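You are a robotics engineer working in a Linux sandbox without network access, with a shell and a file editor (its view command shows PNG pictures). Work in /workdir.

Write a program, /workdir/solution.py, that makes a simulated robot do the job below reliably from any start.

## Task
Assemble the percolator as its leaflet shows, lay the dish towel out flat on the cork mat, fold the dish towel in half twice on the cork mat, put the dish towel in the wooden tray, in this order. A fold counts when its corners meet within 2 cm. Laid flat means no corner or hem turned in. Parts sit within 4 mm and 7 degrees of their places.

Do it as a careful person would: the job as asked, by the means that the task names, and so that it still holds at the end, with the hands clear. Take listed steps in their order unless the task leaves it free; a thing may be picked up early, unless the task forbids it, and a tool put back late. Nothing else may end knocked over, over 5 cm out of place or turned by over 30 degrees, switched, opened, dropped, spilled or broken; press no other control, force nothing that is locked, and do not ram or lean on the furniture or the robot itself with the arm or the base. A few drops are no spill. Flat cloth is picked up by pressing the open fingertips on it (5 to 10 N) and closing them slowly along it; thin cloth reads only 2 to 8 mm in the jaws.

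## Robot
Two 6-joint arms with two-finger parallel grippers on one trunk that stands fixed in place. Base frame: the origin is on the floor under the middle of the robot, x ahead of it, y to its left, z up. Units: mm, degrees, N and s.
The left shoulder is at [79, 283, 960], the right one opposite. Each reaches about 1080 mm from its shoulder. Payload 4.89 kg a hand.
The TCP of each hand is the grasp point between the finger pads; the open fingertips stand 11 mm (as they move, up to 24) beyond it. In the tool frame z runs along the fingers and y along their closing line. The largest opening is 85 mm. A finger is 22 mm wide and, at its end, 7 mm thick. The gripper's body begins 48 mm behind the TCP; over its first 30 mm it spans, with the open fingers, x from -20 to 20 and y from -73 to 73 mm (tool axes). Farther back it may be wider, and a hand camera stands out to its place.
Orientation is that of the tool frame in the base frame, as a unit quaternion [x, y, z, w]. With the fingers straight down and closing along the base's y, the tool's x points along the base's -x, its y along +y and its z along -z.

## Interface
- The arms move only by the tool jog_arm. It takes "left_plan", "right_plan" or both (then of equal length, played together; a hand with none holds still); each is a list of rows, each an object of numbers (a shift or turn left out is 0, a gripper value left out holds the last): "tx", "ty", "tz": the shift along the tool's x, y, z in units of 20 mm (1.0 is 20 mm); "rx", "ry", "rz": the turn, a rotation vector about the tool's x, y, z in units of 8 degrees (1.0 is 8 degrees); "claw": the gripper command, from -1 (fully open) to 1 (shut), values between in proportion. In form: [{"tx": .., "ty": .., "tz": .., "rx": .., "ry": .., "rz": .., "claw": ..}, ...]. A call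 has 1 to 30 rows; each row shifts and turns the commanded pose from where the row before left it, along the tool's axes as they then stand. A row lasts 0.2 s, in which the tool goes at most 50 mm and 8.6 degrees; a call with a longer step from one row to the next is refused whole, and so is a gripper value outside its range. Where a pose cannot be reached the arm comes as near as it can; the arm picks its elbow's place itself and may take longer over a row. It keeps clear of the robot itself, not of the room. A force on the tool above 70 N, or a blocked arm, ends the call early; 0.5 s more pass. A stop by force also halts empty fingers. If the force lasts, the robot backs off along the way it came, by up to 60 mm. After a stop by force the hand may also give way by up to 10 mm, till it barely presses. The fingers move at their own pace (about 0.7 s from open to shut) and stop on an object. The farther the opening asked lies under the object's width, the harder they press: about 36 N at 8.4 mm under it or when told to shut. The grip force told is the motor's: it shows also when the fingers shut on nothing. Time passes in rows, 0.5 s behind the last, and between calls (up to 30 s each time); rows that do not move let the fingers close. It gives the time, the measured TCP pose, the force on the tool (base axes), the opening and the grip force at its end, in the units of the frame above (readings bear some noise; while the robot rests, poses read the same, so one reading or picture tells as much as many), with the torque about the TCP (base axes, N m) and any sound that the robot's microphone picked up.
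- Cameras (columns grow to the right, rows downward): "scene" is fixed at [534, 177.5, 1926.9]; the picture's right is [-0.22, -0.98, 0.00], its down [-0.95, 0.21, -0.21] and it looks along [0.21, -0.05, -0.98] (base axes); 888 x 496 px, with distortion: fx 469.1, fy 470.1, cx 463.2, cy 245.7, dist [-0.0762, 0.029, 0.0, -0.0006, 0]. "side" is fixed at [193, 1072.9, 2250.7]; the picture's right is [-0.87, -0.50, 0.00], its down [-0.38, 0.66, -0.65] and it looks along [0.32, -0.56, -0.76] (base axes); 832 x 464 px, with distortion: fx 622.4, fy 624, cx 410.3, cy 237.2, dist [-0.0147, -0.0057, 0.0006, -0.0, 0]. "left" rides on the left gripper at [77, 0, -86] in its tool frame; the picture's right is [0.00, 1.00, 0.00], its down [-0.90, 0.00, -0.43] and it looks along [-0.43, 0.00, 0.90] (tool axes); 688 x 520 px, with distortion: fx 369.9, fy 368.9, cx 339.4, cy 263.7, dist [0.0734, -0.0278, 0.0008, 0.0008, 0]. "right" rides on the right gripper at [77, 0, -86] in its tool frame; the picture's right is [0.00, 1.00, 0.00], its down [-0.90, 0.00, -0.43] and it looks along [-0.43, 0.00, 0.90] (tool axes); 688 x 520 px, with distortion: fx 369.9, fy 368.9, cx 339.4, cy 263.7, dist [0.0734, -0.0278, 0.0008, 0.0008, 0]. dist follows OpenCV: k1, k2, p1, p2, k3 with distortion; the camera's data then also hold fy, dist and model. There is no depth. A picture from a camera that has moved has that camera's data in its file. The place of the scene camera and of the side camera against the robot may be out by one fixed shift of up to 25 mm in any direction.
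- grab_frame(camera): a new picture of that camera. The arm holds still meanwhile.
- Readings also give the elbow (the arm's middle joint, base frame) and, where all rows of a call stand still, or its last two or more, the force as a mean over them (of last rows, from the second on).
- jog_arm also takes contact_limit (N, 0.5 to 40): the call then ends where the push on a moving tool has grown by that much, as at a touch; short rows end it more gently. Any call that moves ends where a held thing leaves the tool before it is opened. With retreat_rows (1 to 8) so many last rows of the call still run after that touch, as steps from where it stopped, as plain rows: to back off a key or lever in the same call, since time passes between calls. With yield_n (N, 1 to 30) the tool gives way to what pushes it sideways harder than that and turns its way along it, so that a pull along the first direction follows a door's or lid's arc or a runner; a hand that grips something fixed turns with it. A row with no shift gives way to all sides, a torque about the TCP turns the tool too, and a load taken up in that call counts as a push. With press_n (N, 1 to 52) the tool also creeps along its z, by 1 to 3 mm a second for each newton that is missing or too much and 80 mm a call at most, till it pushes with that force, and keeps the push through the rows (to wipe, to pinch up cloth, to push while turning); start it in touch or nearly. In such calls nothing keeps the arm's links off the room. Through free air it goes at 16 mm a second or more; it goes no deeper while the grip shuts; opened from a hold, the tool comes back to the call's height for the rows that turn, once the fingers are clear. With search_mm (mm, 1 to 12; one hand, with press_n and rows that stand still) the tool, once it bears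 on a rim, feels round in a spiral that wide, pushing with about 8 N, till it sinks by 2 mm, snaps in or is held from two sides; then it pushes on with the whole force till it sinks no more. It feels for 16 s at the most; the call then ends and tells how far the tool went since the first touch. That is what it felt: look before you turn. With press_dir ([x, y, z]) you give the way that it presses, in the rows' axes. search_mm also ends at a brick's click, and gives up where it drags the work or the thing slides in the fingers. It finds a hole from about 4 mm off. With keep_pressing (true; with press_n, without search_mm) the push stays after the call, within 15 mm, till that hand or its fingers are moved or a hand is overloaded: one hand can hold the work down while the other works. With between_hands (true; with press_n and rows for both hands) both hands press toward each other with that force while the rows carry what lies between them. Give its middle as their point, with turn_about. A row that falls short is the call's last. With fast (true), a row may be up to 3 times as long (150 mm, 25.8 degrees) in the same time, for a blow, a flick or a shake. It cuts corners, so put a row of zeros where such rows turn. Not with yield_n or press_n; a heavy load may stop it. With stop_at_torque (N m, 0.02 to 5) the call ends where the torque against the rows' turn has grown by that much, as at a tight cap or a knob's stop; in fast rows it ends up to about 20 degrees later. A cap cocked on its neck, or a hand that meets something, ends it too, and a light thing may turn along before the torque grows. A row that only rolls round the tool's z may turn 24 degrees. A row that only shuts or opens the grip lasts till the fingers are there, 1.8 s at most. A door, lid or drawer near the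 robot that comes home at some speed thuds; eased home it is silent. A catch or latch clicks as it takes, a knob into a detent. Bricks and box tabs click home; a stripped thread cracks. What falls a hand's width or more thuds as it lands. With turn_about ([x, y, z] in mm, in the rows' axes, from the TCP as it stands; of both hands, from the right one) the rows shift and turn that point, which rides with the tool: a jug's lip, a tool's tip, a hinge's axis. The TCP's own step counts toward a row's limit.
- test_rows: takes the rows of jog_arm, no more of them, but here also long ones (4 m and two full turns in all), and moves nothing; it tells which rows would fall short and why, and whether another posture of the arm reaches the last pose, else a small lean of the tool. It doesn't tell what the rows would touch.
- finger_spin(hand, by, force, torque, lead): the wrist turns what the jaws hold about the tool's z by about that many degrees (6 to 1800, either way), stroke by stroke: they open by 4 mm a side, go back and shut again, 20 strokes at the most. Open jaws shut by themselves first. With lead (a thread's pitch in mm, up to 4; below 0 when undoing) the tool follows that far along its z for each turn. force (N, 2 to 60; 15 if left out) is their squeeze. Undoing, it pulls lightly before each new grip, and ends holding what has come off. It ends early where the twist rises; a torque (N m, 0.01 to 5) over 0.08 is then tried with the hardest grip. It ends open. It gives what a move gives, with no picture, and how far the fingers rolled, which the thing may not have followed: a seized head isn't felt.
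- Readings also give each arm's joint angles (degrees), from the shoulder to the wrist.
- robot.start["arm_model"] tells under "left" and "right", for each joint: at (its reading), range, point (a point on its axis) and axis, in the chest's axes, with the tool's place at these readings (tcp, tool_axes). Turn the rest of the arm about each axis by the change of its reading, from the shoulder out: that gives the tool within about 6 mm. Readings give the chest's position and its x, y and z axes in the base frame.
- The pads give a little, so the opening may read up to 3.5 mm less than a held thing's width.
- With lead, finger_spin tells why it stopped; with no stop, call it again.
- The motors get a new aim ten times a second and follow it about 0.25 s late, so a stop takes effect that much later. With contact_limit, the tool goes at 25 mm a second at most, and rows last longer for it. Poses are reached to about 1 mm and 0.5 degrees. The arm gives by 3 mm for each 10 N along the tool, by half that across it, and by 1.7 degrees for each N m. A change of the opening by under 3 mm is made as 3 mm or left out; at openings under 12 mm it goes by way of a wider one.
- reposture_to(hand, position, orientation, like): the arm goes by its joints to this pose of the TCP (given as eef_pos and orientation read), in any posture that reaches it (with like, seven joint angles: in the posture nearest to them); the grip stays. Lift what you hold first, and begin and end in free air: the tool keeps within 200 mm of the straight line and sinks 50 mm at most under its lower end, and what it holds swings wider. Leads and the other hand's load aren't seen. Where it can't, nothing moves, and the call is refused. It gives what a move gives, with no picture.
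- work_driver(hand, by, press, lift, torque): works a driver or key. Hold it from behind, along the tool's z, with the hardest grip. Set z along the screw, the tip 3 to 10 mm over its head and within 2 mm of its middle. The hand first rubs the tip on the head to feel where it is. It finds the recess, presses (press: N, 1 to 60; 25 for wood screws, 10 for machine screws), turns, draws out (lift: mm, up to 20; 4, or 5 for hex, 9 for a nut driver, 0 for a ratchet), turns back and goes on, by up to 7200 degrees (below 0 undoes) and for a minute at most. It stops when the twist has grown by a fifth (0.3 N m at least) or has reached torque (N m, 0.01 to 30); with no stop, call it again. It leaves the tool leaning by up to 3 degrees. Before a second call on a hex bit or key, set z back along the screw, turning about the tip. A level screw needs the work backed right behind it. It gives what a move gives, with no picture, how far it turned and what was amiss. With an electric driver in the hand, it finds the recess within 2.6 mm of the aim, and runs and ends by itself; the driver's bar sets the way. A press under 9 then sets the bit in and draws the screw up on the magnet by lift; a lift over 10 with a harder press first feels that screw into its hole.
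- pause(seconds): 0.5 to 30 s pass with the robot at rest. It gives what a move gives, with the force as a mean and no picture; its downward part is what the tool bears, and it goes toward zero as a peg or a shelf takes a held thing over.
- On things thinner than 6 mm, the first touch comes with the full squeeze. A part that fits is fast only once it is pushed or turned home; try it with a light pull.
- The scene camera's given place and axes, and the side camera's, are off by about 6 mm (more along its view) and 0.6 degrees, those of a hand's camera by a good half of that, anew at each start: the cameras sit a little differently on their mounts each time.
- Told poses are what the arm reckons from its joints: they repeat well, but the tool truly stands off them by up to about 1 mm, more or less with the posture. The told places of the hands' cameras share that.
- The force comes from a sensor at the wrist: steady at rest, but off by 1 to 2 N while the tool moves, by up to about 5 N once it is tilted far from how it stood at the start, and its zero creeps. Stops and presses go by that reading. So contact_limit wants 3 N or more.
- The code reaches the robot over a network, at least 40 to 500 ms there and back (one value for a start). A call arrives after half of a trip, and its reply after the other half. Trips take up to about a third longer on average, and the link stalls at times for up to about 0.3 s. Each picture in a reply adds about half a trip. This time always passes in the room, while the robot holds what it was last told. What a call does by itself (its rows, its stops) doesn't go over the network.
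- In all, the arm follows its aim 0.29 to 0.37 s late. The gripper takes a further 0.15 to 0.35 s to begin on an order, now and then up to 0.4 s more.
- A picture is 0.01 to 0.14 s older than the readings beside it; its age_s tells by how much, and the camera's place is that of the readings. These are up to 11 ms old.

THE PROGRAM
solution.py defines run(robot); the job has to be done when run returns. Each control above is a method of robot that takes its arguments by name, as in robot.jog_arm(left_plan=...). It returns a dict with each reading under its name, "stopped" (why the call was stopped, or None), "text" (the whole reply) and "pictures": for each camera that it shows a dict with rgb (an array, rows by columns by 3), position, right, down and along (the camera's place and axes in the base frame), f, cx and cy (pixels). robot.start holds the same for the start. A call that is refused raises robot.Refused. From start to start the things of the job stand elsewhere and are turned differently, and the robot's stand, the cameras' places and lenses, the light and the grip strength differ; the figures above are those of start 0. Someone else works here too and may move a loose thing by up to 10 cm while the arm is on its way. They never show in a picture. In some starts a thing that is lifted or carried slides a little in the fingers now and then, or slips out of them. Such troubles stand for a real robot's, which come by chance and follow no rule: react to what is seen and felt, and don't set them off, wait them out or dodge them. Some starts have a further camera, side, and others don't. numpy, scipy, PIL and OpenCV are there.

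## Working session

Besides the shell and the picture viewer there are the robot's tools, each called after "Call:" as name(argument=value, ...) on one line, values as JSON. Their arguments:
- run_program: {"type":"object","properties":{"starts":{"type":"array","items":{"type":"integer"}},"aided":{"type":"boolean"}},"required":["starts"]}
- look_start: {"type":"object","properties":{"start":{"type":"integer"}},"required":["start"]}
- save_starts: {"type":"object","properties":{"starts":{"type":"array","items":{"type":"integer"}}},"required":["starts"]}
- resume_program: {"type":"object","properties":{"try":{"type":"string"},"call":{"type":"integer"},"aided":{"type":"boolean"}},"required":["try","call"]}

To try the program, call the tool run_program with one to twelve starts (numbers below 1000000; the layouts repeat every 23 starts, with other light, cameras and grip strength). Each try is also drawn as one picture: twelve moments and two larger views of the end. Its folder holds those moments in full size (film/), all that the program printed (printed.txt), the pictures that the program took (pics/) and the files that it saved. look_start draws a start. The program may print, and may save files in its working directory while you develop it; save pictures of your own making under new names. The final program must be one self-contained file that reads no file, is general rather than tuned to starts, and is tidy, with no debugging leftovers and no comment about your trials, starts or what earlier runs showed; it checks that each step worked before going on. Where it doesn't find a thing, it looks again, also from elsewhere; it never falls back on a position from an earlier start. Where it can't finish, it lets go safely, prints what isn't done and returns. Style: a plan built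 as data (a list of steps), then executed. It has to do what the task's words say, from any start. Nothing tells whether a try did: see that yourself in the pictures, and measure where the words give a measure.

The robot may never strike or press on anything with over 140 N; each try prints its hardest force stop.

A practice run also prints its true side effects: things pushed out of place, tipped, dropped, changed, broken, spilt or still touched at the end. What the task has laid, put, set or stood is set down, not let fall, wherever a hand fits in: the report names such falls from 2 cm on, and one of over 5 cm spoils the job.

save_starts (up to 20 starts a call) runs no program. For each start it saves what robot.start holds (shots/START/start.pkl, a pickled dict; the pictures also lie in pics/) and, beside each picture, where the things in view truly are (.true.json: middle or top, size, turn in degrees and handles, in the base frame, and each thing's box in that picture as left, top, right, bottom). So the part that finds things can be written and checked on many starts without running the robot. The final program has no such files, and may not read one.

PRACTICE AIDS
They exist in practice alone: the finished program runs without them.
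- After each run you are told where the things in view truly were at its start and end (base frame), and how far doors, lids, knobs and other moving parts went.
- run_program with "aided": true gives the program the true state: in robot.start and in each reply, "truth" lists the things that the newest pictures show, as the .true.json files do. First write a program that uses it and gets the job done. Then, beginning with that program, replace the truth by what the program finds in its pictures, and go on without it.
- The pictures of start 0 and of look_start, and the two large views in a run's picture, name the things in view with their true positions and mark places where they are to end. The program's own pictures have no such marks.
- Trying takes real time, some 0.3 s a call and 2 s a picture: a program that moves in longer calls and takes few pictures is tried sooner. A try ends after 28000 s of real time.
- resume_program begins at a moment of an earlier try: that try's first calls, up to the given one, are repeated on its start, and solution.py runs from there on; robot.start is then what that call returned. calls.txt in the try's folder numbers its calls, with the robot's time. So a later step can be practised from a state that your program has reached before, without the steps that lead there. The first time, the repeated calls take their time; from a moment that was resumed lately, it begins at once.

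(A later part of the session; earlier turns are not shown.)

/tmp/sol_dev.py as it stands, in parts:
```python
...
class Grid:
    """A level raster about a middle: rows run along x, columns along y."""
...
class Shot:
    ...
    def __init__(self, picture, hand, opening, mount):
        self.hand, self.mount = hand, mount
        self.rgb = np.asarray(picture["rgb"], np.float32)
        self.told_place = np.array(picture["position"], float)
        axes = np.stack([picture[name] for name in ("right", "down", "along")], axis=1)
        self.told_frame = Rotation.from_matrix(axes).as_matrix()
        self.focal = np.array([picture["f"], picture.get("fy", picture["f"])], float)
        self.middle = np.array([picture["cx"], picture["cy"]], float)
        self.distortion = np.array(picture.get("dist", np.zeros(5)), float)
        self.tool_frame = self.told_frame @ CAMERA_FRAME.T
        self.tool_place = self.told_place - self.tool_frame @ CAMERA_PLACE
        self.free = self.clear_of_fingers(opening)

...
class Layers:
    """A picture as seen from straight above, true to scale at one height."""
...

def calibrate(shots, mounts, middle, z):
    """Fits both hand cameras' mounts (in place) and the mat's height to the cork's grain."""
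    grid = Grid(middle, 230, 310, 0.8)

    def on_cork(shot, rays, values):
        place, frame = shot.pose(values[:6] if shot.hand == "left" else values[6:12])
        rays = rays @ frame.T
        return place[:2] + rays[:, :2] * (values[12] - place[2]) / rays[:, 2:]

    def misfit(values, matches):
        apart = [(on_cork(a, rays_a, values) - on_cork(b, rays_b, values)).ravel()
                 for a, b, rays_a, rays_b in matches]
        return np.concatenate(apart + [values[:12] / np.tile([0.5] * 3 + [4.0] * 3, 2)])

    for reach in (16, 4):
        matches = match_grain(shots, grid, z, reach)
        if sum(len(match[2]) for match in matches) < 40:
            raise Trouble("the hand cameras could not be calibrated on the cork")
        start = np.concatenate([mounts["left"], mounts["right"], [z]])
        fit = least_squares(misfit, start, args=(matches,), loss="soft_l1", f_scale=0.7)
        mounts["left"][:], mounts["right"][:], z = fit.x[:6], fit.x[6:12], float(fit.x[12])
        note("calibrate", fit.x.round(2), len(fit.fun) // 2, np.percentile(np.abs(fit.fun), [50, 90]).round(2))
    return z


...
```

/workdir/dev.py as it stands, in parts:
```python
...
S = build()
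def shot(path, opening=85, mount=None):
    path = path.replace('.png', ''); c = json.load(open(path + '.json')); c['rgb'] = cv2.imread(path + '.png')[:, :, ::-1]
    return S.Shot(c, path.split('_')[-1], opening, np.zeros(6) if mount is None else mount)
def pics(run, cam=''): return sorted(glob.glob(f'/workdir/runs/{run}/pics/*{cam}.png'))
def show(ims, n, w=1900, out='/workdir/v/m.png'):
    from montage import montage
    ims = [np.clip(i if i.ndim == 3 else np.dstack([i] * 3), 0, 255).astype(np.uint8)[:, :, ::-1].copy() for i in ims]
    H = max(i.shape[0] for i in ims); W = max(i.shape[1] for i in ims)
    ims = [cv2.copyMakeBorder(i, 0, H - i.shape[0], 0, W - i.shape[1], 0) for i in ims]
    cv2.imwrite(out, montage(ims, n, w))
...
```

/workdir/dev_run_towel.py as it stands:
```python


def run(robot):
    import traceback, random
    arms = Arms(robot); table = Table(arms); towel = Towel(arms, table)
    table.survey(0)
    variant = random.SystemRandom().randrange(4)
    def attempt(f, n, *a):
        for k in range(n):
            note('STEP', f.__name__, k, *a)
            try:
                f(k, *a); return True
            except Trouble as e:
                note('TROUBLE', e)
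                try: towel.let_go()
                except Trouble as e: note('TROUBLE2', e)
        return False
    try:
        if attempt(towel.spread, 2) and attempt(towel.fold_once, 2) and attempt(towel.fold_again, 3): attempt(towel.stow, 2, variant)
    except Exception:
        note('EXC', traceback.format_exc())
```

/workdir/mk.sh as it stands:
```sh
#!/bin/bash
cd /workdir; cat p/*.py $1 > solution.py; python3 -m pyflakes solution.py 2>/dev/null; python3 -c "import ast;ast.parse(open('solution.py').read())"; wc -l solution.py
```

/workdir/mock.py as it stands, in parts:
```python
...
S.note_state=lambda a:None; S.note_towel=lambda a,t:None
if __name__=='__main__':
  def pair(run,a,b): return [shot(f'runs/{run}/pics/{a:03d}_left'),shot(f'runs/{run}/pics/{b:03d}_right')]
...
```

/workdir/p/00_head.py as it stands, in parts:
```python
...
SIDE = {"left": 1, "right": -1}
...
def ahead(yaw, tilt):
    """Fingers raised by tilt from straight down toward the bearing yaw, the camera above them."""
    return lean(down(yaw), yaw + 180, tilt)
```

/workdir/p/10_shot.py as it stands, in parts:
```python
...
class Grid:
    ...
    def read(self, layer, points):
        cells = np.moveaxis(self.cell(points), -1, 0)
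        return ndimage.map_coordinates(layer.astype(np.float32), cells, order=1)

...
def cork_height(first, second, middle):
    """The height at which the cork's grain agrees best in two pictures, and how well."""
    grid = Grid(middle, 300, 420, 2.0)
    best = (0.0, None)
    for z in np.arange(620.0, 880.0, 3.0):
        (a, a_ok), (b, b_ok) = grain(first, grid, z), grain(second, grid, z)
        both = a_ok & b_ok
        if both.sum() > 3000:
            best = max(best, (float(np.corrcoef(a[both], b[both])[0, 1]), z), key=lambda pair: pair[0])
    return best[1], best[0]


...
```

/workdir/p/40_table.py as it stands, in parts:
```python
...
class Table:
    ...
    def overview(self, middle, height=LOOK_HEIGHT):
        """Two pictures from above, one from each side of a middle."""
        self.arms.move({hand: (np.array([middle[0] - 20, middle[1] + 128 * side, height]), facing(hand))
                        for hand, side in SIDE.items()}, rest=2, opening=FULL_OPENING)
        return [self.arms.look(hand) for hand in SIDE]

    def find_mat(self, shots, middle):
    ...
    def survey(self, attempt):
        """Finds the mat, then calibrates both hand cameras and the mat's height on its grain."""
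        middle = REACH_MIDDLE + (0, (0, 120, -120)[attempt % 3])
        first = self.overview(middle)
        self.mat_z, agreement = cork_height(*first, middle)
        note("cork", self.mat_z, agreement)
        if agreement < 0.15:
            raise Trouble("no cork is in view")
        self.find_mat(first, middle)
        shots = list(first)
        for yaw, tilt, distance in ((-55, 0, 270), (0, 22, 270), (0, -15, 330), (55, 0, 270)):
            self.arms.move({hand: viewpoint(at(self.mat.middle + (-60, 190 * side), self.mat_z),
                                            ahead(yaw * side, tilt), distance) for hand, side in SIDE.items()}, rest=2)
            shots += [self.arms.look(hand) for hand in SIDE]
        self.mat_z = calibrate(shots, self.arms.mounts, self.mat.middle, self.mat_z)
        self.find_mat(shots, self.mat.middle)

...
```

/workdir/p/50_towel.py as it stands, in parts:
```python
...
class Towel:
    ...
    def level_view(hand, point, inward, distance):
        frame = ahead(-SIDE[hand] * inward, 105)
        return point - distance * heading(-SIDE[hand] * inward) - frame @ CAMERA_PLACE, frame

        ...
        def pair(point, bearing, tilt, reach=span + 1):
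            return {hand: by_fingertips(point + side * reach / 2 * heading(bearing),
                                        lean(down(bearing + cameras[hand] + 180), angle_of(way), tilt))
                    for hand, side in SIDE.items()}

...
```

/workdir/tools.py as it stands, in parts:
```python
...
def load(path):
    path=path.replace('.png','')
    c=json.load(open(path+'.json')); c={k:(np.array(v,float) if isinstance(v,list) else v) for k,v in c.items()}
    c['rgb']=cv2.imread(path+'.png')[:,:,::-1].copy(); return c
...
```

```bash
cd /workdir && python3 - <<'E'
s=open('p/00_head.py').read()
s=s.replace("toward the bearing yaw, the camera above them.","toward the bearing yaw, the camera under them.")
open('p/00_head.py','w').write(s)
s=open('p/50_towel.py').read()
s=s.replace("frame = ahead(-SIDE[hand] * inward, 105)","frame = ahead(-SIDE[hand] * inward, 65)")
open('p/50_towel.py','w').write(s)
s=open('p/10_shot.py').read()
s=s.replace("np.arange(620.0, 880.0, 3.0)","np.arange(620.0, 880.0, 5.0)").replace("agrees best in two pictures, and how well","agrees best in two pictures of one camera, and how well")
open('p/10_shot.py','w').write(s)
s=open('p/40_table.py').read()
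s=s.replace('''        first = self.overview(middle)
        self.mat_z, agreement = cork_height(*first, middle)
''','''        shots = self.overview(middle - (40, 0)) + self.overview(middle + (40, 0))
        agreement, self.mat_z = max(cork_height(*shots[k::2], middle) for k in (0, 1))
''').replace('''        self.find_mat(first, middle)
        shots = list(first)
''','''        self.find_mat(shots, middle)
''').replace("agreement < 0.15","agreement < 0.3")
open('p/40_table.py','w').write(s)
s=open('p/10_shot.py').read()
s=s.replace('''    best = (0.0, None)
    for z in np.arange(620.0, 880.0, 5.0):''','''    best = (0.0, 0.0)
    for z in np.arange(620.0, 880.0, 5.0):''').replace(''', z), key=lambda pair: pair[0])
    return best[1], best[0]''',''', z))
    return best''').replace('"""The height at which the cork\'s grain agrees best in two pictures of one camera, and how well."""','"""How well the cork\'s grain agrees in two pictures of one camera at best, and at which height."""')
open('p/10_shot.py','w').write(s)
E
python3 mock.py | cut -c1-230 | grep open_out; ./mk.sh dev_run_towel.py; grep -n "def cork_height" -A12 solution.py
```

```text
open_out t48 {'lroll': 107.9, 'lstretch': 803.65, 'l-stretch': -300.57, 'l-sing': -0.67, 'rroll': 102.81, 'rstretch': 786.11, 'r-stretch': -255.89, 'r-sing': -0.55, '-gap': -270.0}
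open_out t48 {'lroll': 114.94, 'lstretch': 789.47, 'l-stretch': -259.3, 'l-sing': -0.57, 'rroll': 98.53, 'rstretch': 802.57, 'r-stretch': -295.15, 'r-sing': -0.66, '-gap': -270.0}
1101 solution.py
258:def cork_height(first, second, middle):
259-    """How well the cork's grain agrees in two pictures of one camera at best, and at which height."""
260-    grid = Grid(middle, 300, 420, 2.0)
261-    best = (0.0, 0.0)
262-    for z in np.arange(620.0, 880.0, 5.0):
263-        (a, a_ok), (b, b_ok) = grain(first, grid, z), grain(second, grid, z)
264-        both = a_ok & b_ok
265-        if both.sum() > 3000:
266-            best = max(best, (float(np.corrcoef(a[both], b[both])[0, 1]), z))
267-    return best
268-
269-
270-def match_grain(shots, grid, z, reach):
```

Call:
run_program(starts=[0,1,3,6,8,19,20,22], aided=true)

```text
start 0: the program ran to its end; ended at 162 s after 79 calls; force stops 0; side effects: none; picture: runs/016_start0/film.png
truly, at the start (base frame, mm): coffee pot middle [943.0, 353.0, 797.0], turned -134.0 degrees; pump stem middle [707.0, 452.0, 804.0], turned -167.0 degrees; coffee basket middle [647.0, 350.0, 758.0], turned 124.0 degrees; spreader plate middle [749.0, 311.0, 746.0], turned 102.0 degrees; coffee pot lid middle [830.0, 506.0, 759.0], turned 168.0 degrees; dish towel middle [829.0, 22.0, 765.0], its own corners [[726.0, 111.0, 750.0], [790.0, 33.0, 745.0], [949.0, -56.0, 747.0], [806.0, -34.0, 760.0]], 20% lying open; cork mat top [810.0, -10.0, 744.0], turned -90.0 degrees; wooden tray top [790.0, -433.0, 746.0], turned -90.0 degrees
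truly, at the end (base frame, mm): coffee pot middle [943.0, 353.0, 797.0], turned -134.0 degrees; pump stem middle [707.0, 452.0, 804.0], turned -167.0 degrees; coffee basket middle [647.0, 350.0, 758.0], turned 124.0 degrees; spreader plate middle [749.0, 311.0, 746.0], turned 102.0 degrees; coffee pot lid middle [830.0, 506.0, 759.0], turned 168.0 degrees; dish towel middle [789.0, -98.0, 757.0], its own corners [[849.0, 47.0, 745.0], [864.0, -210.0, 761.0], [856.0, -223.0, 745.0], [841.0, 35.0, 745.0]], 24% lying open; cork mat top [810.0, -10.0, 744.0], turned -90.0 degrees; wooden tray top [790.0, -433.0, 746.0], turned -90.0 degrees; wooden tray middle [790.0, -433.0, 757.0], turned -90.0 degrees

start 1: the program ran to its end; ended at 194 s after 90 calls; force stops 0; side effects: none; picture: runs/016_start1/film.png
truly, at the start (base frame, mm): coffee pot middle [945.0, 334.0, 797.0], turned 3.0 degrees; pump stem middle [669.0, 419.0, 804.0], turned -92.0 degrees; coffee basket middle [661.0, 321.0, 758.0], turned -96.0 degrees; spreader plate middle [808.0, 314.0, 746.0], turned 24.0 degrees; coffee pot lid middle [780.0, 451.0, 759.0], turned 84.0 degrees; dish towel middle [820.0, -47.0, 766.0], its own corners [[691.0, 6.0, 745.0], [785.0, -42.0, 745.0], [925.0, -106.0, 748.0], [745.0, -94.0, 747.0]], 22% lying open; cork mat top [810.0, -10.0, 744.0], turned -90.0 degrees; wooden tray top [790.0, -433.0, 746.0], turned -90.0 degrees
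truly, at the end (base frame, mm): coffee pot middle [945.0, 334.0, 797.0], turned 3.0 degrees; pump stem middle [669.0, 419.0, 804.0], turned -92.0 degrees; coffee basket middle [661.0, 321.0, 758.0], turned -96.0 degrees; spreader plate middle [808.0, 314.0, 746.0], turned 24.0 degrees; coffee pot lid middle [780.0, 451.0, 759.0], turned 84.0 degrees; dish towel middle [809.0, -89.0, 754.0], its own corners [[869.0, -150.0, 745.0], [849.0, 37.0, 746.0], [864.0, 46.0, 745.0], [862.0, -139.0, 745.0]], 25% lying open; cork mat top [810.0, -10.0, 744.0], turned -90.0 degrees; wooden tray top [790.0, -433.0, 746.0], turned -90.0 degrees; wooden tray middle [790.0, -433.0, 757.0], turned -90.0 degrees; percolator leaflet middle [1134.0, 160.0, 873.0], turned -90.0 degrees

start 3: the program ran to its end; ended at 567 s after 216 calls; force stops 0; side effects: none; picture: runs/016_start3/film.png
truly, at the start (base frame, mm): coffee pot middle [936.0, 387.0, 797.0], turned 5.0 degrees; pump stem middle [652.0, 421.0, 804.0], turned -82.0 degrees; coffee basket middle [737.0, 534.0, 758.0], turned 100.0 degrees; spreader plate middle [745.0, 384.0, 746.0], turned -94.0 degrees; coffee pot lid middle [851.0, 510.0, 759.0], turned 159.0 degrees; dish towel middle [794.0, 7.0, 770.0], its own corners [[665.0, 28.0, 749.0], [755.0, -4.0, 745.0], [913.0, 19.0, 745.0], [748.0, 23.0, 808.0]], 15% lying open; cork mat top [810.0, 40.0, 744.0], turned -90.0 degrees; wooden tray top [790.0, -383.0, 746.0], turned -90.0 degrees
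truly, at the end (base frame, mm): coffee pot middle [936.0, 387.0, 797.0], turned 5.0 degrees; pump stem middle [652.0, 421.0, 804.0], turned -82.0 degrees; coffee basket middle [737.0, 534.0, 758.0], turned 100.0 degrees; spreader plate middle [745.0, 384.0, 746.0], turned -94.0 degrees; coffee pot lid middle [851.0, 510.0, 759.0], turned 159.0 degrees; dish towel middle [700.0, -1.0, 751.0], its own corners [[657.0, -225.0, 745.0], [835.0, -99.0, 745.0], [670.0, 256.0, 747.0], [759.0, -21.0, 749.0]], 40% lying open; cork mat top [810.0, 40.0, 744.0], turned -90.0 degrees; wooden tray top [790.0, -383.0, 746.0], turned -90.0 degrees; wooden tray middle [790.0, -383.0, 757.0], turned -90.0 degrees

start 6: the program ran to its end; ended at 404 s after 163 calls; force stops 0; side effects: none; picture: runs/016_start6/film.png
truly, at the start (base frame, mm): coffee pot middle [899.0, 437.0, 797.0], turned -101.0 degrees; pump stem middle [676.0, 582.0, 804.0], turned -84.0 degrees; coffee basket middle [639.0, 445.0, 758.0], turned -157.0 degrees; spreader plate middle [767.0, 464.0, 746.0], turned -75.0 degrees; coffee pot lid middle [815.0, 593.0, 759.0], turned -112.0 degrees; dish towel middle [844.0, 106.0, 765.0], its own corners [[732.0, 153.0, 745.0], [829.0, 112.0, 746.0], [974.0, 81.0, 747.0], [798.0, 33.0, 745.0]], 19% lying open; cork mat top [810.0, 90.0, 744.0], turned -90.0 degrees; wooden tray top [790.0, -333.0, 746.0], turned -90.0 degrees
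truly, at the end (base frame, mm): coffee pot middle [899.0, 437.0, 797.0], turned -101.0 degrees; pump stem middle [676.0, 582.0, 804.0], turned -84.0 degrees; coffee basket middle [639.0, 445.0, 758.0], turned -157.0 degrees; spreader plate middle [767.0, 464.0, 746.0], turned -75.0 degrees; coffee pot lid middle [815.0, 593.0, 759.0], turned -112.0 degrees; dish towel middle [835.0, -332.0, 762.0], its own corners [[825.0, -316.0, 748.0], [845.0, -250.0, 756.0], [863.0, -246.0, 747.0], [852.0, -281.0, 750.0]], 23% lying open; cork mat top [810.0, 90.0, 744.0], turned -90.0 degrees; wooden tray top [790.0, -333.0, 746.0], turned -90.0 degrees; wooden tray middle [790.0, -333.0, 757.0], turned -90.0 degrees

start 8: the program ran to its end; ended at 315 s after 120 calls; force stops 0; side effects: none; picture: runs/016_start8/film.png
truly, at the start (base frame, mm): coffee pot middle [930.0, 506.0, 797.0], turned 98.0 degrees; pump stem middle [640.0, 559.0, 804.0], turned 67.0 degrees; coffee basket middle [625.0, 428.0, 758.0], turned 107.0 degrees; spreader plate middle [761.0, 447.0, 746.0], turned 117.0 degrees; coffee pot lid middle [767.0, 607.0, 759.0], turned 120.0 degrees; dish towel middle [803.0, 45.0, 768.0], its own corners [[675.0, 40.0, 762.0], [774.0, 29.0, 755.0], [961.0, 14.0, 750.0], [798.0, -50.0, 745.0]], 20% lying open; cork mat top [810.0, 90.0, 744.0], turned -90.0 degrees; wooden tray top [790.0, -333.0, 746.0], turned -90.0 degrees
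truly, at the end (base frame, mm): coffee pot middle [930.0, 506.0, 797.0], turned 98.0 degrees; pump stem middle [640.0, 559.0, 804.0], turned 67.0 degrees; coffee basket middle [625.0, 428.0, 758.0], turned 107.0 degrees; spreader plate middle [761.0, 447.0, 746.0], turned 117.0 degrees; coffee pot lid middle [767.0, 607.0, 759.0], turned 120.0 degrees; dish towel middle [800.0, -342.0, 762.0], its own corners [[821.0, -346.0, 747.0], [894.0, -303.0, 768.0], [868.0, -274.0, 776.0], [841.0, -291.0, 747.0]], 22% lying open; cork mat top [810.0, 90.0, 744.0], turned -90.0 degrees; wooden tray top [790.0, -333.0, 746.0], turned -90.0 degrees; wooden tray middle [790.0, -333.0, 757.0], turned -90.0 degrees

start 19: the program ran to its end; ended at 162 s after 88 calls; force stops 0; side effects: none; picture: runs/016_start19/film.png
truly, at the start (base frame, mm): coffee pot middle [858.0, 249.0, 797.0], turned 108.0 degrees; pump stem middle [668.0, 326.0, 804.0], turned 173.0 degrees; coffee basket middle [675.0, 232.0, 758.0], turned -76.0 degrees; spreader plate middle [774.0, 409.0, 746.0], turned -66.0 degrees; coffee pot lid middle [889.0, 416.0, 759.0], turned -15.0 degrees; dish towel middle [772.0, -157.0, 765.0], its own corners [[637.0, -138.0, 745.0], [733.0, -147.0, 745.0], [889.0, -113.0, 751.0], [722.0, -259.0, 745.0]], 24% lying open; cork mat top [810.0, -110.0, 744.0], turned -90.0 degrees; wooden tray top [790.0, -533.0, 746.0], turned -90.0 degrees; wooden tray middle [790.0, -533.0, 757.0], turned -90.0 degrees
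truly, at the end (base frame, mm): coffee pot middle [858.0, 249.0, 797.0], turned 108.0 degrees; pump stem middle [668.0, 326.0, 804.0], turned 173.0 degrees; coffee basket middle [675.0, 232.0, 758.0], turned -76.0 degrees; spreader plate middle [774.0, 409.0, 746.0], turned -66.0 degrees; coffee pot lid middle [889.0, 416.0, 759.0], turned -15.0 degrees; dish towel middle [752.0, -132.0, 749.0], its own corners [[651.0, -370.0, 748.0], [907.0, -241.0, 745.0], [702.0, 112.0, 745.0], [883.0, -44.0, 745.0]], 57% lying open; cork mat top [810.0, -110.0, 744.0], turned -90.0 degrees; wooden tray top [790.0, -533.0, 746.0], turned -90.0 degrees; wooden tray middle [790.0, -533.0, 757.0], turned -90.0 degrees; percolator leaflet middle [1138.0, 50.0, 873.0], turned -88.0 degrees

start 20: the program ran to its end; ended at 154 s after 66 calls; force stops 0; side effects: none; picture: runs/016_start20/film.png
truly, at the start (base frame, mm): coffee pot middle [921.0, 246.0, 797.0], turned 171.0 degrees; pump stem middle [646.0, 258.0, 804.0], turned 145.0 degrees; coffee basket middle [693.0, 419.0, 758.0], turned 180.0 degrees; spreader plate middle [791.0, 263.0, 746.0], turned -178.0 degrees; coffee pot lid middle [823.0, 399.0, 759.0], turned -81.0 degrees; dish towel middle [843.0, -179.0, 764.0], its own corners [[759.0, -91.0, 766.0], [816.0, -155.0, 745.0], [962.0, -236.0, 747.0], [794.0, -278.0, 745.0]], 21% lying open; cork mat top [810.0, -110.0, 744.0], turned -90.0 degrees; wooden tray top [790.0, -533.0, 746.0], turned -90.0 degrees
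truly, at the end (base frame, mm): coffee pot middle [921.0, 246.0, 797.0], turned 171.0 degrees; pump stem middle [646.0, 258.0, 804.0], turned 145.0 degrees; coffee basket middle [693.0, 419.0, 758.0], turned 180.0 degrees; spreader plate middle [791.0, 263.0, 746.0], turned -178.0 degrees; coffee pot lid middle [823.0, 399.0, 759.0], turned -81.0 degrees; dish towel middle [726.0, -138.0, 747.0], its own corners [[668.0, -386.0, 745.0], [821.0, -226.0, 745.0], [670.0, 117.0, 749.0], [903.0, -52.0, 745.0]], 62% lying open; cork mat top [810.0, -110.0, 744.0], turned -90.0 degrees; wooden tray top [790.0, -533.0, 746.0], turned -90.0 degrees; wooden tray middle [790.0, -533.0, 757.0], turned -90.0 degrees; percolator leaflet middle [1129.0, 108.0, 873.0], turned -89.0 degrees

start 22: the program ran to its end; ended at 242 s after 127 calls; force stops 0; side effects: none; picture: runs/016_start22/film.png
truly, at the start (base frame, mm): coffee pot middle [882.0, 229.0, 797.0], turned 106.0 degrees; pump stem middle [617.0, 334.0, 804.0], turned -80.0 degrees; coffee basket middle [652.0, 215.0, 758.0], turned -70.0 degrees; spreader plate middle [748.0, 235.0, 746.0], turned -85.0 degrees; coffee pot lid middle [742.0, 381.0, 759.0], turned -107.0 degrees; dish towel middle [827.0, -103.0, 766.0], its own corners [[710.0, -32.0, 745.0], [797.0, -85.0, 745.0], [928.0, -149.0, 753.0], [749.0, -133.0, 745.0]], 21% lying open; cork mat top [810.0, -110.0, 744.0], turned -90.0 degrees; wooden tray top [790.0, -533.0, 746.0], turned -90.0 degrees
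truly, at the end (base frame, mm): coffee pot middle [882.0, 229.0, 797.0], turned 106.0 degrees; pump stem middle [617.0, 334.0, 804.0], turned -80.0 degrees; coffee basket middle [652.0, 215.0, 758.0], turned -70.0 degrees; spreader plate middle [748.0, 235.0, 746.0], turned -85.0 degrees; coffee pot lid middle [742.0, 381.0, 759.0], turned -107.0 degrees; dish towel middle [703.0, -124.0, 749.0], its own corners [[671.0, -374.0, 745.0], [825.0, -170.0, 745.0], [662.0, 111.0, 745.0], [863.0, -55.0, 746.0]], 51% lying open; cork mat top [810.0, -110.0, 744.0], turned -90.0 degrees; wooden tray top [790.0, -533.0, 746.0], turned -90.0 degrees
```

```bash
cd /workdir; for d in runs/016*; do echo "## $d"; grep -E "^(TROUBLE|cork|EXC|STEP|TOWEL (view|stowed)|  (tip|span|seen|hem ))" $d/log.txt | cut -c1-130; done
```

```text
## runs/016_start0
cork 740.0 0.9669963050095037
STEP spread 0
TOWEL view [[726,111,750],[790,33,745],[949,-56,747],[806,-34,760]] 0.2 812.0 spread 279
  seen [828.   19.5] b-29 254x97 flaw 36 area 0.19 True
  tip [ 868.   -7. 1126.] miss 0.7 3
  span 362
  tip [ 763.1  -17.5 1036.1] miss 2.6 3
  span 448
TOWEL view [[682,212,748],[855,86,745],[670,-279,745],[834,-170,746]] 0.56 771.0 spread 491
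  seen [728.9 -39.2] b87 423x179 flaw 68 area 0.55 True
  hem [(array([853.3,  85.2]), 102), (array([ 671.3, -276.8]), 92)] merit 0.87
TOWEL view [[650,158,745],[940,148,745],[934,-260,745],[647,-253,745]] 0.98 754.0 spread 505
  seen [792.2 -53. ] b89 412x291 flaw 7 area 0.95 True
STEP fold_once 0
TOWEL view [[650,158,745],[940,148,745],[934,-260,745],[647,-253,745]] 0.98 754.0 spread 505
  seen [792.4 -53.1] b89 412x291 flaw 7 area 0.95 True
TROUBLE the right hand cannot reach [939. -56. 770.]
STEP fold_once 1
TOWEL view [[849,47,745],[864,-210,761],[856,-223,745],[841,35,745]] 0.24 800.0 spread 270
  seen [793.4 -93.1] b88 284x99 flaw 26 area 0.22 True
TROUBLE a move was stopped (stopped in row 8 (left hand): the arm was blocked (arm near the other arm); the commanded pose is now 
## runs/016_start1
cork 740.0 0.9396111384746387
STEP spread 0
TOWEL view [[691,6,745],[785,-42,745],[925,-106,748],[745,-94,747]] 0.22 821.0 spread 259
  seen [824.9 -69.5] b-77 177x152 flaw 42 area 0.21 True
  tip [ 748.9   50.9 1098.7] miss 1.2 3
  span 388
  tip [ 763.8  -88.  1022.4] miss 5.5 3
  span 469
TOWEL view [[665,-288,745],[835,-130,746],[657,219,745],[899,52,745]] 0.62 761.0 spread 507
  seen [738.4 -37. ] b88 439x190 flaw 101 area 0.60 True
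  hem [(array([899.2,  51.1]), 99), (array([ 666.2, -287.9]), 91)] merit 0.96
TOWEL view [[916,-256,745],[651,-247,745],[646,163,745],[942,148,745]] 0.91 772.0 spread 498
  seen [782.2 -47.9] b88 412x270 flaw 20 area 0.89 True
  hem [(array([649.2, 161.1]), 92), (array([ 654.2, -247.9]), 100)] merit 0.98
TOWEL view [[921,-269,745],[630,-259,745],[630,150,745],[920,148,745]] 0.99 755.0 spread 510
  seen [776.6 -58.8] b-90 415x291 flaw 7 area 0.96 True
STEP fold_once 0
TOWEL view [[921,-269,745],[630,-259,745],[630,150,745],[920,148,745]] 0.99 755.0 spread 510
  seen [776.5 -58.7] b-90 415x291 flaw 7 area 0.96 True
TROUBLE the right hand cannot reach [941. -56. 770.]
STEP fold_once 1
TOWEL view [[869,-150,745],[849,37,746],[864,46,745],[862,-139,745]] 0.25 791.0 spread 196
  seen [811.2 -78.9] b81 252x127 flaw 26 area 0.25 True
TROUBLE the left hand fell short of [733. -71. 927.]
## runs/016_start19
cork 750.0 0.9816781498289956
STEP spread 0
TOWEL view [[637,-138,745],[733,-147,745],[889,-113,751],[722,-259,745]] 0.24 809.0 spread 253
  seen [ 788.3 -164.1] b33 181x170 flaw 52 area 0.21 True
TROUBLE the hanging towel's lowest corner was not found
STEP spread 1
TOWEL view [[636,-146,745],[733,-147,745],[889,-113,751],[722,-259,745]] 0.24 809.0 spread 255
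  seen [ 788.  -164.2] b33 180x170 flaw 51 area 0.21 True
  tip [ 735.1  -76.1 1086.1] miss 8.2 3
  tip [ 722.5  -69.7 1082.4] miss 1.6 4
  tip [ 732.3  -86.5 1083.5] miss 2.9 3
  span 402
  tip [ 862.8  -68.3 1053.6] miss 1.4 3
  span 437
TOWEL view [[653,-371,749],[909,-234,745],[681,106,745],[884,-43,745]] 0.57 781.0 spread 478
  seen [ 768.7 -143.3] b87 396x191 flaw 71 area 0.55 True
  hem [(array([882. , -43.6]), 95), (array([ 651. , -367.6]), 84)] merit 0.72
TROUBLE the fingers shut without cloth
## runs/016_start20
cork 745.0 0.9641626843447907
STEP spread 0
TOWEL view [[759,-91,766],[816,-155,745],[962,-236,747],[794,-278,745]] 0.21 803.0 spread 250
  seen [ 851.4 -186.3] b-73 186x139 flaw 49 area 0.19 True
  tip [ 883.9    8.7 1185.2] miss 1.4 3
  span 316
  tip [ 743.9 -103.4 1039.2] miss 2.1 3
  span 450
TOWEL view [[664,-374,745],[820,-218,745],[644,116,748],[892,-39,745]] 0.6 762.0 spread 490
  seen [ 734.2 -133.6] b89 424x190 flaw 97 area 0.58 True
  hem [(array([889.3, -38.4]), 97), (array([ 662.3, -373.4]), 100)] merit 0.91
TROUBLE the fingers shut without cloth
STEP spread 1
TOWEL view [[661,-380,745],[819,-222,745],[662,120,749],[897,-46,745]] 0.61 761.0 spread 500
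  seen [ 735.2 -130. ] b88 438x189 flaw 97 area 0.59 True
  hem [(array([894.3, -45.4]), 98), (array([ 661.3, -379.4]), 100)] merit 0.99
TROUBLE the fingers shut without cloth
## runs/016_start22
cork 730.0 0.980183059830587
STEP spread 0
TOWEL view [[710,-32,745],[797,-85,745],[928,-149,753],[749,-133,745]] 0.21 808.0 spread 248
  seen [ 829.7 -110.8] b-48 231x109 flaw 43 area 0.19 True
  tip [ 740.2  -56.5 1069.4] miss 0.4 3
  span 412
  tip [ 789.5  -61.7 1026. ] miss 6.9 3
  tip [ 790.8  -57.4 1028.2] miss 0.6 4
  span 456
TOWEL view [[663,-374,754],[852,-203,745],[679,118,745],[767,-149,748]] 0.41 780.0 spread 492
  seen [ 721.2 -129. ] b87 422x137 flaw 79 area 0.39 True
  tip [ 744.1 -105.1 1041.5] miss 12.2 3
  tip [ 752.3 -105.8 1046.7] miss 1.0 4
  span 439
  tip [ 804.6  -20.8 1021.1] miss 0.7 3
  span 464
TOWEL view [[671,-374,745],[825,-170,745],[662,111,745],[863,-55,746]] 0.51 770.0 spread 485
  seen [ 721.8 -114. ] b-84 418x175 flaw 98 area 0.49 True
TROUBLE the hanging towel's lowest corner was not found
STEP spread 1
TOWEL view [[671,-374,745],[825,-170,745],[662,111,745],[863,-55,746]] 0.51 770.0 spread 485
  seen [ 721.9 -113.6] b-84 419x175 flaw 99 area 0.49 True
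TROUBLE the hanging towel's lowest corner was not found
## runs/016_start3
cork 745.0 0.9742611205306725
STEP spread 0
TOWEL view [[665,28,749],[755,-4,745],[913,19,745],[748,23,808]] 0.15 820.0 spread 248
  seen [793.    9.3] b-14 247x72 flaw 50 area 0.12 True
  tip [ 752.    77.2 1061.8] miss 0.9 3
  span 421
  tip [ 754.7   -7.1 1028.7] miss 1.0 3
  span 458
TOWEL view [[656,-231,751],[891,-66,745],[654,274,745],[830,110,745]] 0.61 762.0 spread 505
  seen [731.8  26.2] b-87 434x190 flaw 107 area 0.59 True
  hem [(array([653.9, 270.1]), 94), (array([889.9, -64.9]), 97)] merit 0.92
TOWEL view [[646,-220,750],[927,-205,745],[906,201,745],[648,190,745]] 0.89 774.0 spread 495
  seen [780.3 -10.6] b-90 411x266 flaw 12 area 0.87 True
  hem [(array([648.9, 187.1]), 96), (array([ 646.9, -217.9]), 92)] merit 0.99
TOWEL view [[631,-206,745],[918,-208,745],[920,208,745],[629,195,745]] 0.93 773.0 spread 505
  seen [784.1  -2.6] b-90 414x272 flaw 16 area 0.90 True
  hem [(array([919.9, 205.1]), 92), (array([ 917.9, -205.9]), 92)] merit 1.00
TOWEL view [[648,-217,752],[939,-207,745],[938,196,745],[647,198,746]] 0.94 772.0 spread 505
  seen [785.4  -7.6] b-90 414x276 flaw 15 area 0.91 True
  hem [(array([647.9, 194.1]), 96), (array([ 648.9, -214.9]), 92)] merit 1.00
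TOWEL view [[632,-206,745],[921,-207,745],[921,208,745],[660,202,745]] 0.92 774.0 spread 505
  seen [788.5  -2.1] b90 415x266 flaw 20 area 0.88 True
  tip [ 791.4  105.1 1042.2] miss 1.7 3
  span 443
  tip [ 691.1  -24.1 1040.5] miss 2.3 3
  span 459
TROUBLE the towel would not lie flat
STEP spread 1
TOWEL view [[650,-219,756],[893,-76,745],[661,270,745],[853,131,745]] 0.59 761.0 spread 489
  seen [744.2  27.4] b-85 421x190 flaw 87 area 0.57 True
  hem [(array([659.9, 266.1]), 99), (array([890.9, -75.9]), 94)] merit 0.95
TOWEL view [[657,-190,755],[933,-208,745],[907,197,745],[764,196,745]] 0.75 773.0 spread 461
  seen [805.5 -10.6] b87 397x236 flaw 33 area 0.73 True
  hem [(array([736.9, 204.1]), 94), (array([ 658.9, -189.9]), 77)] merit 0.86
TOWEL view [[635,-208,753],[902,-209,745],[887,209,745],[695,187,745]] 0.83 768.0 spread 487
  seen [774.8  -6.2] b-89 408x251 flaw 13 area 0.81 True
  hem [(array([885.9, 207.1]), 92), (array([ 901.9, -206.9]), 92)] merit 0.98
TOWEL view [[657,-215,760],[941,-209,745],[907,200,745],[650,196,745]] 0.92 773.0 spread 499
  seen [785.2  -9. ] b-89 414x273 flaw 16 area 0.90 True
  hem [(array([650.9, 193.1]), 98), (array([ 653.9, -212.9]), 102)] merit 1.00
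TOWEL view [[636,-206,750],[916,-211,745],[917,206,745],[656,200,745]] 0.89 773.0 spread 499
  seen [785.1  -4.4] b90 414x266 flaw 13 area 0.88 True
  tip [ 833.7   54.8 1053.5] miss 3.7 3
  span 427
  tip [ 783.5   29.  1033.7] miss 11.3 3
  tip [ 791.1   29.9 1038.5] miss 0.5 4
  span 446
TOWEL view [[657,-224,745],[835,-99,745],[670,256,746],[759,-22,749]] 0.4 776.0 spread 480
  seen [715.6   7.8] b87 421x134 flaw 90 area 0.38 True
TROUBLE the hanging towel's lowest corner was not found
## runs/016_start6
cork 750.0 0.965475659469242
STEP spread 0
TOWEL view [[732,153,745],[829,112,746],[974,81,747],[798,33,745]] 0.19 809.0 spread 252
  seen [844.3  90.1] b2 213x122 flaw 43 area 0.19 True
  tip [ 749.9  -31.3 1123.1] miss 0.7 3
  span 366
  tip [ 689.6   80.8 1056.5] miss 6.2 3
  tip [ 680.8   94.9 1056.7] miss 1.0 4
  span 444
TROUBLE a move was stopped (stopped in row 10 (left hand): the held thing left the tool; the commanded pose is now the measured on
STEP spread 1
TOWEL view [[742,-19,745],[855,-46,745],[787,-69,758],[779,-59,756]] 0.15 810.0 spread 116
  seen [818.7 -11.4] b0 142x120 flaw 27 area 0.14 True
  tip [ 809.1   52.4 1256.8] miss 5.2 3
  span 223
  tip [ 734.5   80.7 1041.2] miss 1.2 3
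  span 449
TOWEL view [[891,172,752],[645,319,755],[716,-53,746],[669,-176,745]] 0.73 769.0 spread 496
  seen [688.3  59.9] b60 404x234 flaw 77 area 0.73 True
  hem [(array([891.8, 172. ]), 92), (array([ 668.8, -174. ]), 95)] merit 0.99
TOWEL view [[932,251,745],[653,250,756],[650,-157,745],[906,-158,745]] 0.89 773.0 spread 496
  seen [780.7  49.5] b89 409x270 flaw 13 area 0.88 True
  hem [(array([648.8, 250. ]), 106), (array([ 650.8, -153. ]), 98)] merit 0.97
TOWEL view [[917,253,750],[635,242,753],[656,-159,750],[921,-162,745]] 0.91 772.0 spread 495
  seen [786.1  46.7] b-90 412x268 flaw 16 area 0.88 True
  hem [(array([918.8, 251. ]), 90), (array([ 919.8, -160. ]), 90)] merit 1.00
TOWEL view [[932,247,745],[650,252,755],[650,-161,745],[940,-155,745]] 0.92 768.0 spread 500
  seen [784.3  46.2] b-90 411x278 flaw 17 area 0.91 True
  hem [(array([648.8, 252. ]), 96), (array([ 649.8, -158. ]), 98)] merit 1.00
TOWEL view [[918,247,750],[630,250,753],[623,-161,745],[910,-169,745]] 0.98 755.0 spread 504
  seen [770.4  43.4] b89 414x291 flaw 5 area 0.95 True
STEP fold_once 0
TOWEL view [[918,247,750],[630,250,753],[623,-161,745],[910,-169,745]] 0.98 755.0 spread 504
  seen [770.4  43.5] b89 414x291 flaw 4 area 0.95 True
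STEP fold_again 0
TOWEL view [[964,70,745],[813,-183,745],[821,-181,747],[968,73,746]] 0.51 755.0 spread 299
  seen [804.   -3.4] b59 297x211 flaw 6 area 0.50 True
STEP stow 0 2
TOWEL view [[853,-80,747],[847,-94,755],[840,-109,745],[851,-83,748]] 0.28 776.0 spread 32
  seen [778.4   3.7] b89 215x156 flaw 14 area 0.26 True
TOWEL stowed [[825,-316,748],[845,-250,756],[863,-246,747],[852,-281,750]] 0.23 789.0 spread 80
## runs/016_start8
cork 735.0 0.9772978326886365
STEP spread 0
TOWEL view [[675,40,762],[774,29,755],[961,14,750],[798,-50,745]] 0.2 828.0 spread 287
  seen [827.4  30.6] b-40 206x121 flaw 44 area 0.18 True
  tip [ 797.4   18.4 1076.3] miss 0.9 3
  span 404
  tip [ 761.5   39.4 1045.8] miss 2.0 3
  span 438
TOWEL view [[650,-167,745],[844,-47,747],[659,322,745],[775,119,745]] 0.47 780.0 spread 489
  seen [713.2  92.3] b-85 415x150 flaw 81 area 0.45 True
  hem [(array([655.3, 319.6]), 94), (array([842.3, -45.4]), 99)] merit 0.91
TOWEL view [[646,-172,750],[937,-161,746],[921,249,747],[689,239,745]] 0.91 768.0 spread 503
  seen [788.4  33.7] b-89 398x286 flaw 40 area 0.88 True
  hem [(array([688.3, 237.6]), 97), (array([ 645.3, -168.4]), 92)] merit 0.56
TOWEL view [[634,-160,745],[919,-158,746],[915,257,745],[631,250,745]] 0.98 756.0 spread 503
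  seen [775.9  48.1] b-90 409x290 flaw 6 area 0.94 True
  hem [(array([914.3, 254.6]), 100), (array([ 916.3, -156.4]), 88)] merit 0.99
TOWEL view [[645,-165,748],[937,-161,745],[934,251,745],[647,251,745]] 0.98 755.0 spread 507
  seen [790.4  44.3] b-90 413x292 flaw 5 area 0.96 True
STEP fold_once 0
TOWEL view [[645,-165,748],[937,-161,745],[934,251,745],[647,251,745]] 0.98 755.0 spread 507
  seen [790.5  44.2] b-90 413x292 flaw 5 area 0.96 True
STEP fold_again 0
TOWEL view [[818,-185,748],[965,69,749],[964,77,745],[820,-182,745]] 0.52 755.0 spread 300
  seen [802.7  -4. ] b60 298x209 flaw 6 area 0.49 True
STEP stow 0 2
TOWEL view [[837,-102,745],[853,-97,746],[880,-64,759],[790,22,745]] 0.3 779.0 spread 135
  seen [784.3  10.9] b-83 222x171 flaw 30 area 0.30 True
TOWEL stowed [[821,-346,747],[894,-303,768],[868,-274,776],[841,-291,747]] 0.22 791.0 spread 91
```

```bash
cd /workdir; sed -n '/STEP fold_once 0/,$p' runs/016_start0/log.txt | cut -c1-140 | head -16; echo; sed -n '/  hem \[/,$p' runs/016_start20/log.txt | cut -c1-140 | head -9;  echo; sed -n '/STEP spread 0/,$p' runs/016_start19/log.txt | cut -c1-140 | sed -n 5,14p; echo; tail -14 runs/016_start22/log.txt | cut -c1-120;echo; for n in 6 8; do sed -n '/STEP fold_once 0/,$p' runs/016_start$n/log.txt | grep -E "TOWEL|pinch|STEP" | cut -c1-120; done
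```

```text
STEP fold_once 0
 . overview r652 t127  l[763,74,1090] w85.3 r[763,-183,1090] w85.3
TOWEL view [[650,158,745],[940,148,745],[934,-260,745],[647,-253,745]] 0.98 754.0 spread 505
  seen [792.4 -53.1] b89 412x291 flaw 7 area 0.95 True
 . fold r661 t133  l[631,-51,928] w41.5 r[893,-54,927] w42.2
 . pinch r663 t134  l[669,-52,796] w41.5 r[911,-54,798] w42.2
 . pinch r665 t135  l[670,-51,770] w41.5 r[910,-55,770] w42.2
 . pinch r687 t140  l[671,-51,770] w2.4 r[911,-55,771] w2.0
TOWEL pinched [[648,140,745],[942,133,745],[941,-244,745],[650,-238,745]] 0.91 766.0 spread 483
 . fold r716 t145  l[614,34,980] w2.0 r[734,-176,979] w2.0
TOWEL hung [[599,57,763],[736,-194,762],[735,-204,767],[585,42,772]] 0.08 971.0 spread 294
TROUBLE the right hand cannot reach [939. -56. 770.]
 . lower r757 t150  l[781,38,792] w2.0 r[781,-178,791] w2.4
 . grip r777 t153  l[782,34,792] w44.9 r[782,-175,792] w45.6
 . let_go r784 t155  l[784,41,913] w44.5 r[784,-181,911] w45.6
STEP fold_once 1

  hem [(array([889.3, -38.4]), 97), (array([ 662.3, -373.4]), 100)] merit 0.91
 . pinch r577 t112  l[860,-38,795] w35.5 r[651,-347,796] w36.5
 . pinch r581 t113  l[860,-38,771] w35.5 r[652,-347,772] w36.5
 . pinch r633 t122  l[861,-38,770] w0.0 r[652,-347,771] w5.1
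TOWEL pinched [[652,-371,745],[819,-222,745],[672,122,749],[904,-52,745]] 0.61 765.0 spread 493
TROUBLE the fingers shut without cloth
 . grip r654 t124  l[861,-38,770] w45.6 r[652,-347,770] w44.8
 . let_go r658 t126  l[860,-39,910] w45.6 r[651,-346,911] w44.8
STEP spread 1

  hems []
 . open_out r79 t31  l[632,225,1043] w65.1 r[668,-147,893] w65.1
 . open_out r82 t32  l[632,225,1043] w65.1 r[670,-146,805] w65.1
 . open_out r97 t35 stopped in row 2 (right hand): the force on the tool changed by as muc l[632,225,1043] w65.1 r[669,-146,762] w65.1
 . pinch r109 t37 stopped in row 3 (right hand): the held thing left the tool; the comma l[632,225,1043] w65.1 r[669,-146,765] w49.9
 . hang_up r126 t43  l[545,116,1113] w65.1 r[782,-51,1500] w54.1
 . lowest_corner r129 t44  l[545,115,1114] w85.1 r[782,-51,1500] w54.1
 . lowest_corner r133 t46  l[673,104,1113] w85.1 r[782,-51,1500] w54.1
 . lowest_corner r138 t49  l[600,-2,1113] w85.1 r[782,-51,1500] w54.1
 . lowest_corner r144 t51  l[676,54,974] w85.1 r[782,-51,1500] w54.1

 . open_out r918 t214  l[632,225,1045] w65.2 r[666,-337,895] w64.8
 . open_out r922 t216  l[632,225,1045] w65.2 r[667,-338,804] w64.8
 . open_out r925 t219 stopped in row 2 (right hand): the force on the tool changed by as muc l[632,225,1045] w65.2 r[667
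 . pinch r928 t220 stopped in row 3 (right hand): the held thing left the tool; the comma l[632,225,1045] w65.2 r[668,-3
 . hang_up r938 t227  l[551,124,1109] w65.2 r[775,-68,1460] w54.0
 . hang_up r943 t229  l[546,116,1114] w65.2 r[782,-50,1500] w54.0
 . lowest_corner r944 t231  l[545,117,1114] w85.1 r[782,-50,1500] w54.0
 . lowest_corner r948 t233  l[674,105,1113] w85.1 r[782,-50,1500] w54.0
 . lowest_corner r953 t235  l[599,0,1022] w85.1 r[782,-49,1500] w54.0
 . lowest_corner r957 t237  l[676,56,1023] w85.1 r[782,-49,1499] w54.0
 . lowest_corner r961 t239  l[648,14,1023] w85.1 r[782,-49,1500] w54.0
TROUBLE the hanging towel's lowest corner was not found
 . grip r966 t241  l[648,14,1023] w45.2 r[782,-49,1500] w44.8
 . let_go r967 t242  l[648,14,1023] w45.2 r[782,-49,1500] w44.8

STEP fold_once 0
TOWEL view [[918,247,750],[630,250,753],[623,-161,745],[910,-169,745]] 0.98 755.0 spread 504
 . pinch r1262 t311  l[890,41,795] w42.4 r[650,46,796] w42.4
 . pinch r1266 t312  l[889,41,770] w42.4 r[649,46,770] w42.4
 . pinch r1307 t320  l[891,41,770] w4.3 r[650,46,770] w4.1
TOWEL pinched [[920,229,750],[630,233,754],[621,-145,745],[913,-149,745]] 0.91 760.0 spread 479
TOWEL hung [[1001,44,762],[847,-196,767],[856,-199,767],[1012,43,766]] 0.09 971.0 spread 290
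TOWEL laid [[964,70,745],[813,-183,745],[821,-181,747],[967,73,747]] 0.51 762.0 spread 299
STEP fold_again 0
TOWEL view [[964,70,745],[813,-183,745],[821,-181,747],[968,73,746]] 0.51 755.0 spread 299
 . pinch r1377 t342  l[732,39,797] w42.4 r[877,-46,796] w42.4
 . pinch r1380 t343  l[732,39,771] w42.4 r[875,-46,771] w42.4
 . pinch r1426 t352  l[732,38,770] w7.3 r[876,-46,770] w4.9
TOWEL pinched [[955,59,745],[826,-169,745],[833,-167,747],[957,61,746]] 0.45 764.0 spread 265
TOWEL hung [[909,-71,768],[892,-89,764],[881,-106,770],[913,-73,773]] 0.09 913.0 spread 46
TOWEL laid [[852,-80,747],[845,-94,755],[838,-109,745],[849,-83,748]] 0.27 773.0 spread 32
STEP stow 0 2
TOWEL view [[853,-80,747],[847,-94,755],[840,-109,745],[851,-83,748]] 0.28 776.0 spread 32
 . pinch r1511 t377  l[613,445,1044] w85.3 r[781,77,800] w45.9
 . pinch r1513 t378  l[613,445,1044] w85.3 r[780,78,775] w45.9
 . pinch r1544 t387  l[612,445,1044] w85.3 r[781,79,772] w6.8
TOWEL pinched [[851,-73,747],[845,-88,755],[837,-103,745],[853,-63,749]] 0.25 774.0 spread 43
TOWEL over tray [[834,-307,751],[853,-249,755],[869,-247,747],[863,-272,805]] 0.12 972.0 spread 71
TOWEL laid [[825,-316,748],[846,-249,755],[865,-246,747],[853,-281,750]] 0.22 789.0 spread 81
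TOWEL stowed [[825,-316,748],[845,-250,756],[863,-246,747],[852,-281,750]] 0.23 789.0 spread 80
STEP fold_once 0
TOWEL view [[645,-165,748],[937,-161,745],[934,251,745],[647,251,745]] 0.98 755.0 spread 507
 . pinch r912 t221  l[909,44,797] w42.3 r[668,44,797] w42.3
 . pinch r914 t223  l[910,44,771] w42.3 r[667,44,771] w42.3
 . pinch r980 t232  l[911,44,770] w2.8 r[668,44,770] w2.8
TOWEL pinched [[644,-148,748],[938,-144,745],[937,235,745],[646,233,745]] 0.91 762.0 spread 482
TOWEL hung [[861,-208,766],[1012,37,765],[1001,43,762],[860,-205,762]] 0.08 970.0 spread 288
TOWEL laid [[818,-185,747],[965,69,749],[964,77,745],[820,-182,745]] 0.51 763.0 spread 300
STEP fold_again 0
TOWEL view [[818,-185,748],[965,69,749],[964,77,745],[820,-182,745]] 0.52 755.0 spread 300
 . pinch r1057 t254  l[732,37,799] w42.3 r[875,-45,799] w42.3
 . pinch r1060 t256  l[731,37,772] w42.3 r[874,-45,773] w42.3
 . pinch r1106 t264  l[732,36,770] w4.4 r[874,-45,771] w2.3
TOWEL pinched [[825,-167,749],[956,57,749],[957,66,745],[823,-169,745]] 0.46 764.0 spread 271
TOWEL hung [[870,-99,769],[906,-103,773],[890,-73,747],[795,23,745]] 0.16 913.0 spread 170
TOWEL laid [[835,-102,745],[851,-98,746],[880,-63,759],[789,22,745]] 0.29 779.0 spread 135
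STEP stow 0 2
TOWEL view [[837,-102,745],[853,-97,746],[880,-64,759],[790,22,745]] 0.3 779.0 spread 135
 . pinch r1172 t288  l[610,445,1045] w85.1 r[776,89,802] w46.5
 . pinch r1174 t289  l[610,445,1045] w85.1 r[776,89,776] w46.5
 . pinch r1201 t298  l[610,445,1046] w85.1 r[776,89,772] w2.3
TOWEL pinched [[830,-93,745],[846,-74,745],[882,-41,751],[786,29,745]] 0.29 786.0 spread 130
TOWEL over tray [[836,-351,747],[899,-288,787],[873,-279,789],[849,-296,747]] 0.11 998.0 spread 98
TOWEL laid [[822,-347,747],[898,-301,766],[875,-272,772],[841,-291,747]] 0.21 794.0 spread 95
TOWEL stowed [[821,-346,747],[894,-303,768],[868,-274,776],[841,-291,747]] 0.22 791.0 spread 91
```

```bash
cd /workdir; cat > ov.py <<'E'
from dev import *
import re
def overviews(run):
    out=[]; fs=pics(run)
    for a,b in zip(fs,fs[1:]):
        if 'left' in a and 'right' in b and int(b.split('/')[-1][:3])==int(a.split('/')[-1][:3])+1:
            c=json.load(open(a[:-4]+'.json'))
            if c['position'][2]>1150 and c['along'][2]<-.8: out.append((a,b))
    return out[2:]
def mounts(run):
    L=[l for l in open(f'runs/{run}/log.txt') if l.startswith('calibrate')][-1]
    v=np.array(re.search(r'\[(.*?)\]',L).group(1).split(),float); return v[:6],v[6:12]
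def pair(run,k):
    a,b=overviews(run)[k]; m=mounts(run); return [shot(a,85,m[0]),shot(b,85,m[1])]
def ortho(run,k,half=(190,270)):
    sh=pair(run,k); c=(sh[0].tool_place+sh[1].tool_place)/2+[20,0,0]; g=S.Grid(c,*half,1.0)
    A,B=[S.Layers(s,g,746) for s in sh]; use=((g.xy[...,1]>c[1])&A.seen)|~B.seen
    im=np.where(use[...,None],A.colours,B.colours)[::-1,::-1].copy(); cv2.putText(im,f'{run} {k}',(5,20),0,.6,(255,255,255),2); return im
if __name__=='__main__':
    n=int(sys.argv[1]); ims=[]
    for spec in sys.argv[2:]:
        r,ks=spec.split(':'); r=r.replace('_','_start')
        ims+=[ortho(r,int(k)) for k in ks.split(',')]
    show(ims,n,min(1900,540*n))
E
python3 ov.py 4 016_3:2,3,4,5 016_6:3,4,-2,-1 016_8:2,3,-2,-1
```

```text
(no output)
```

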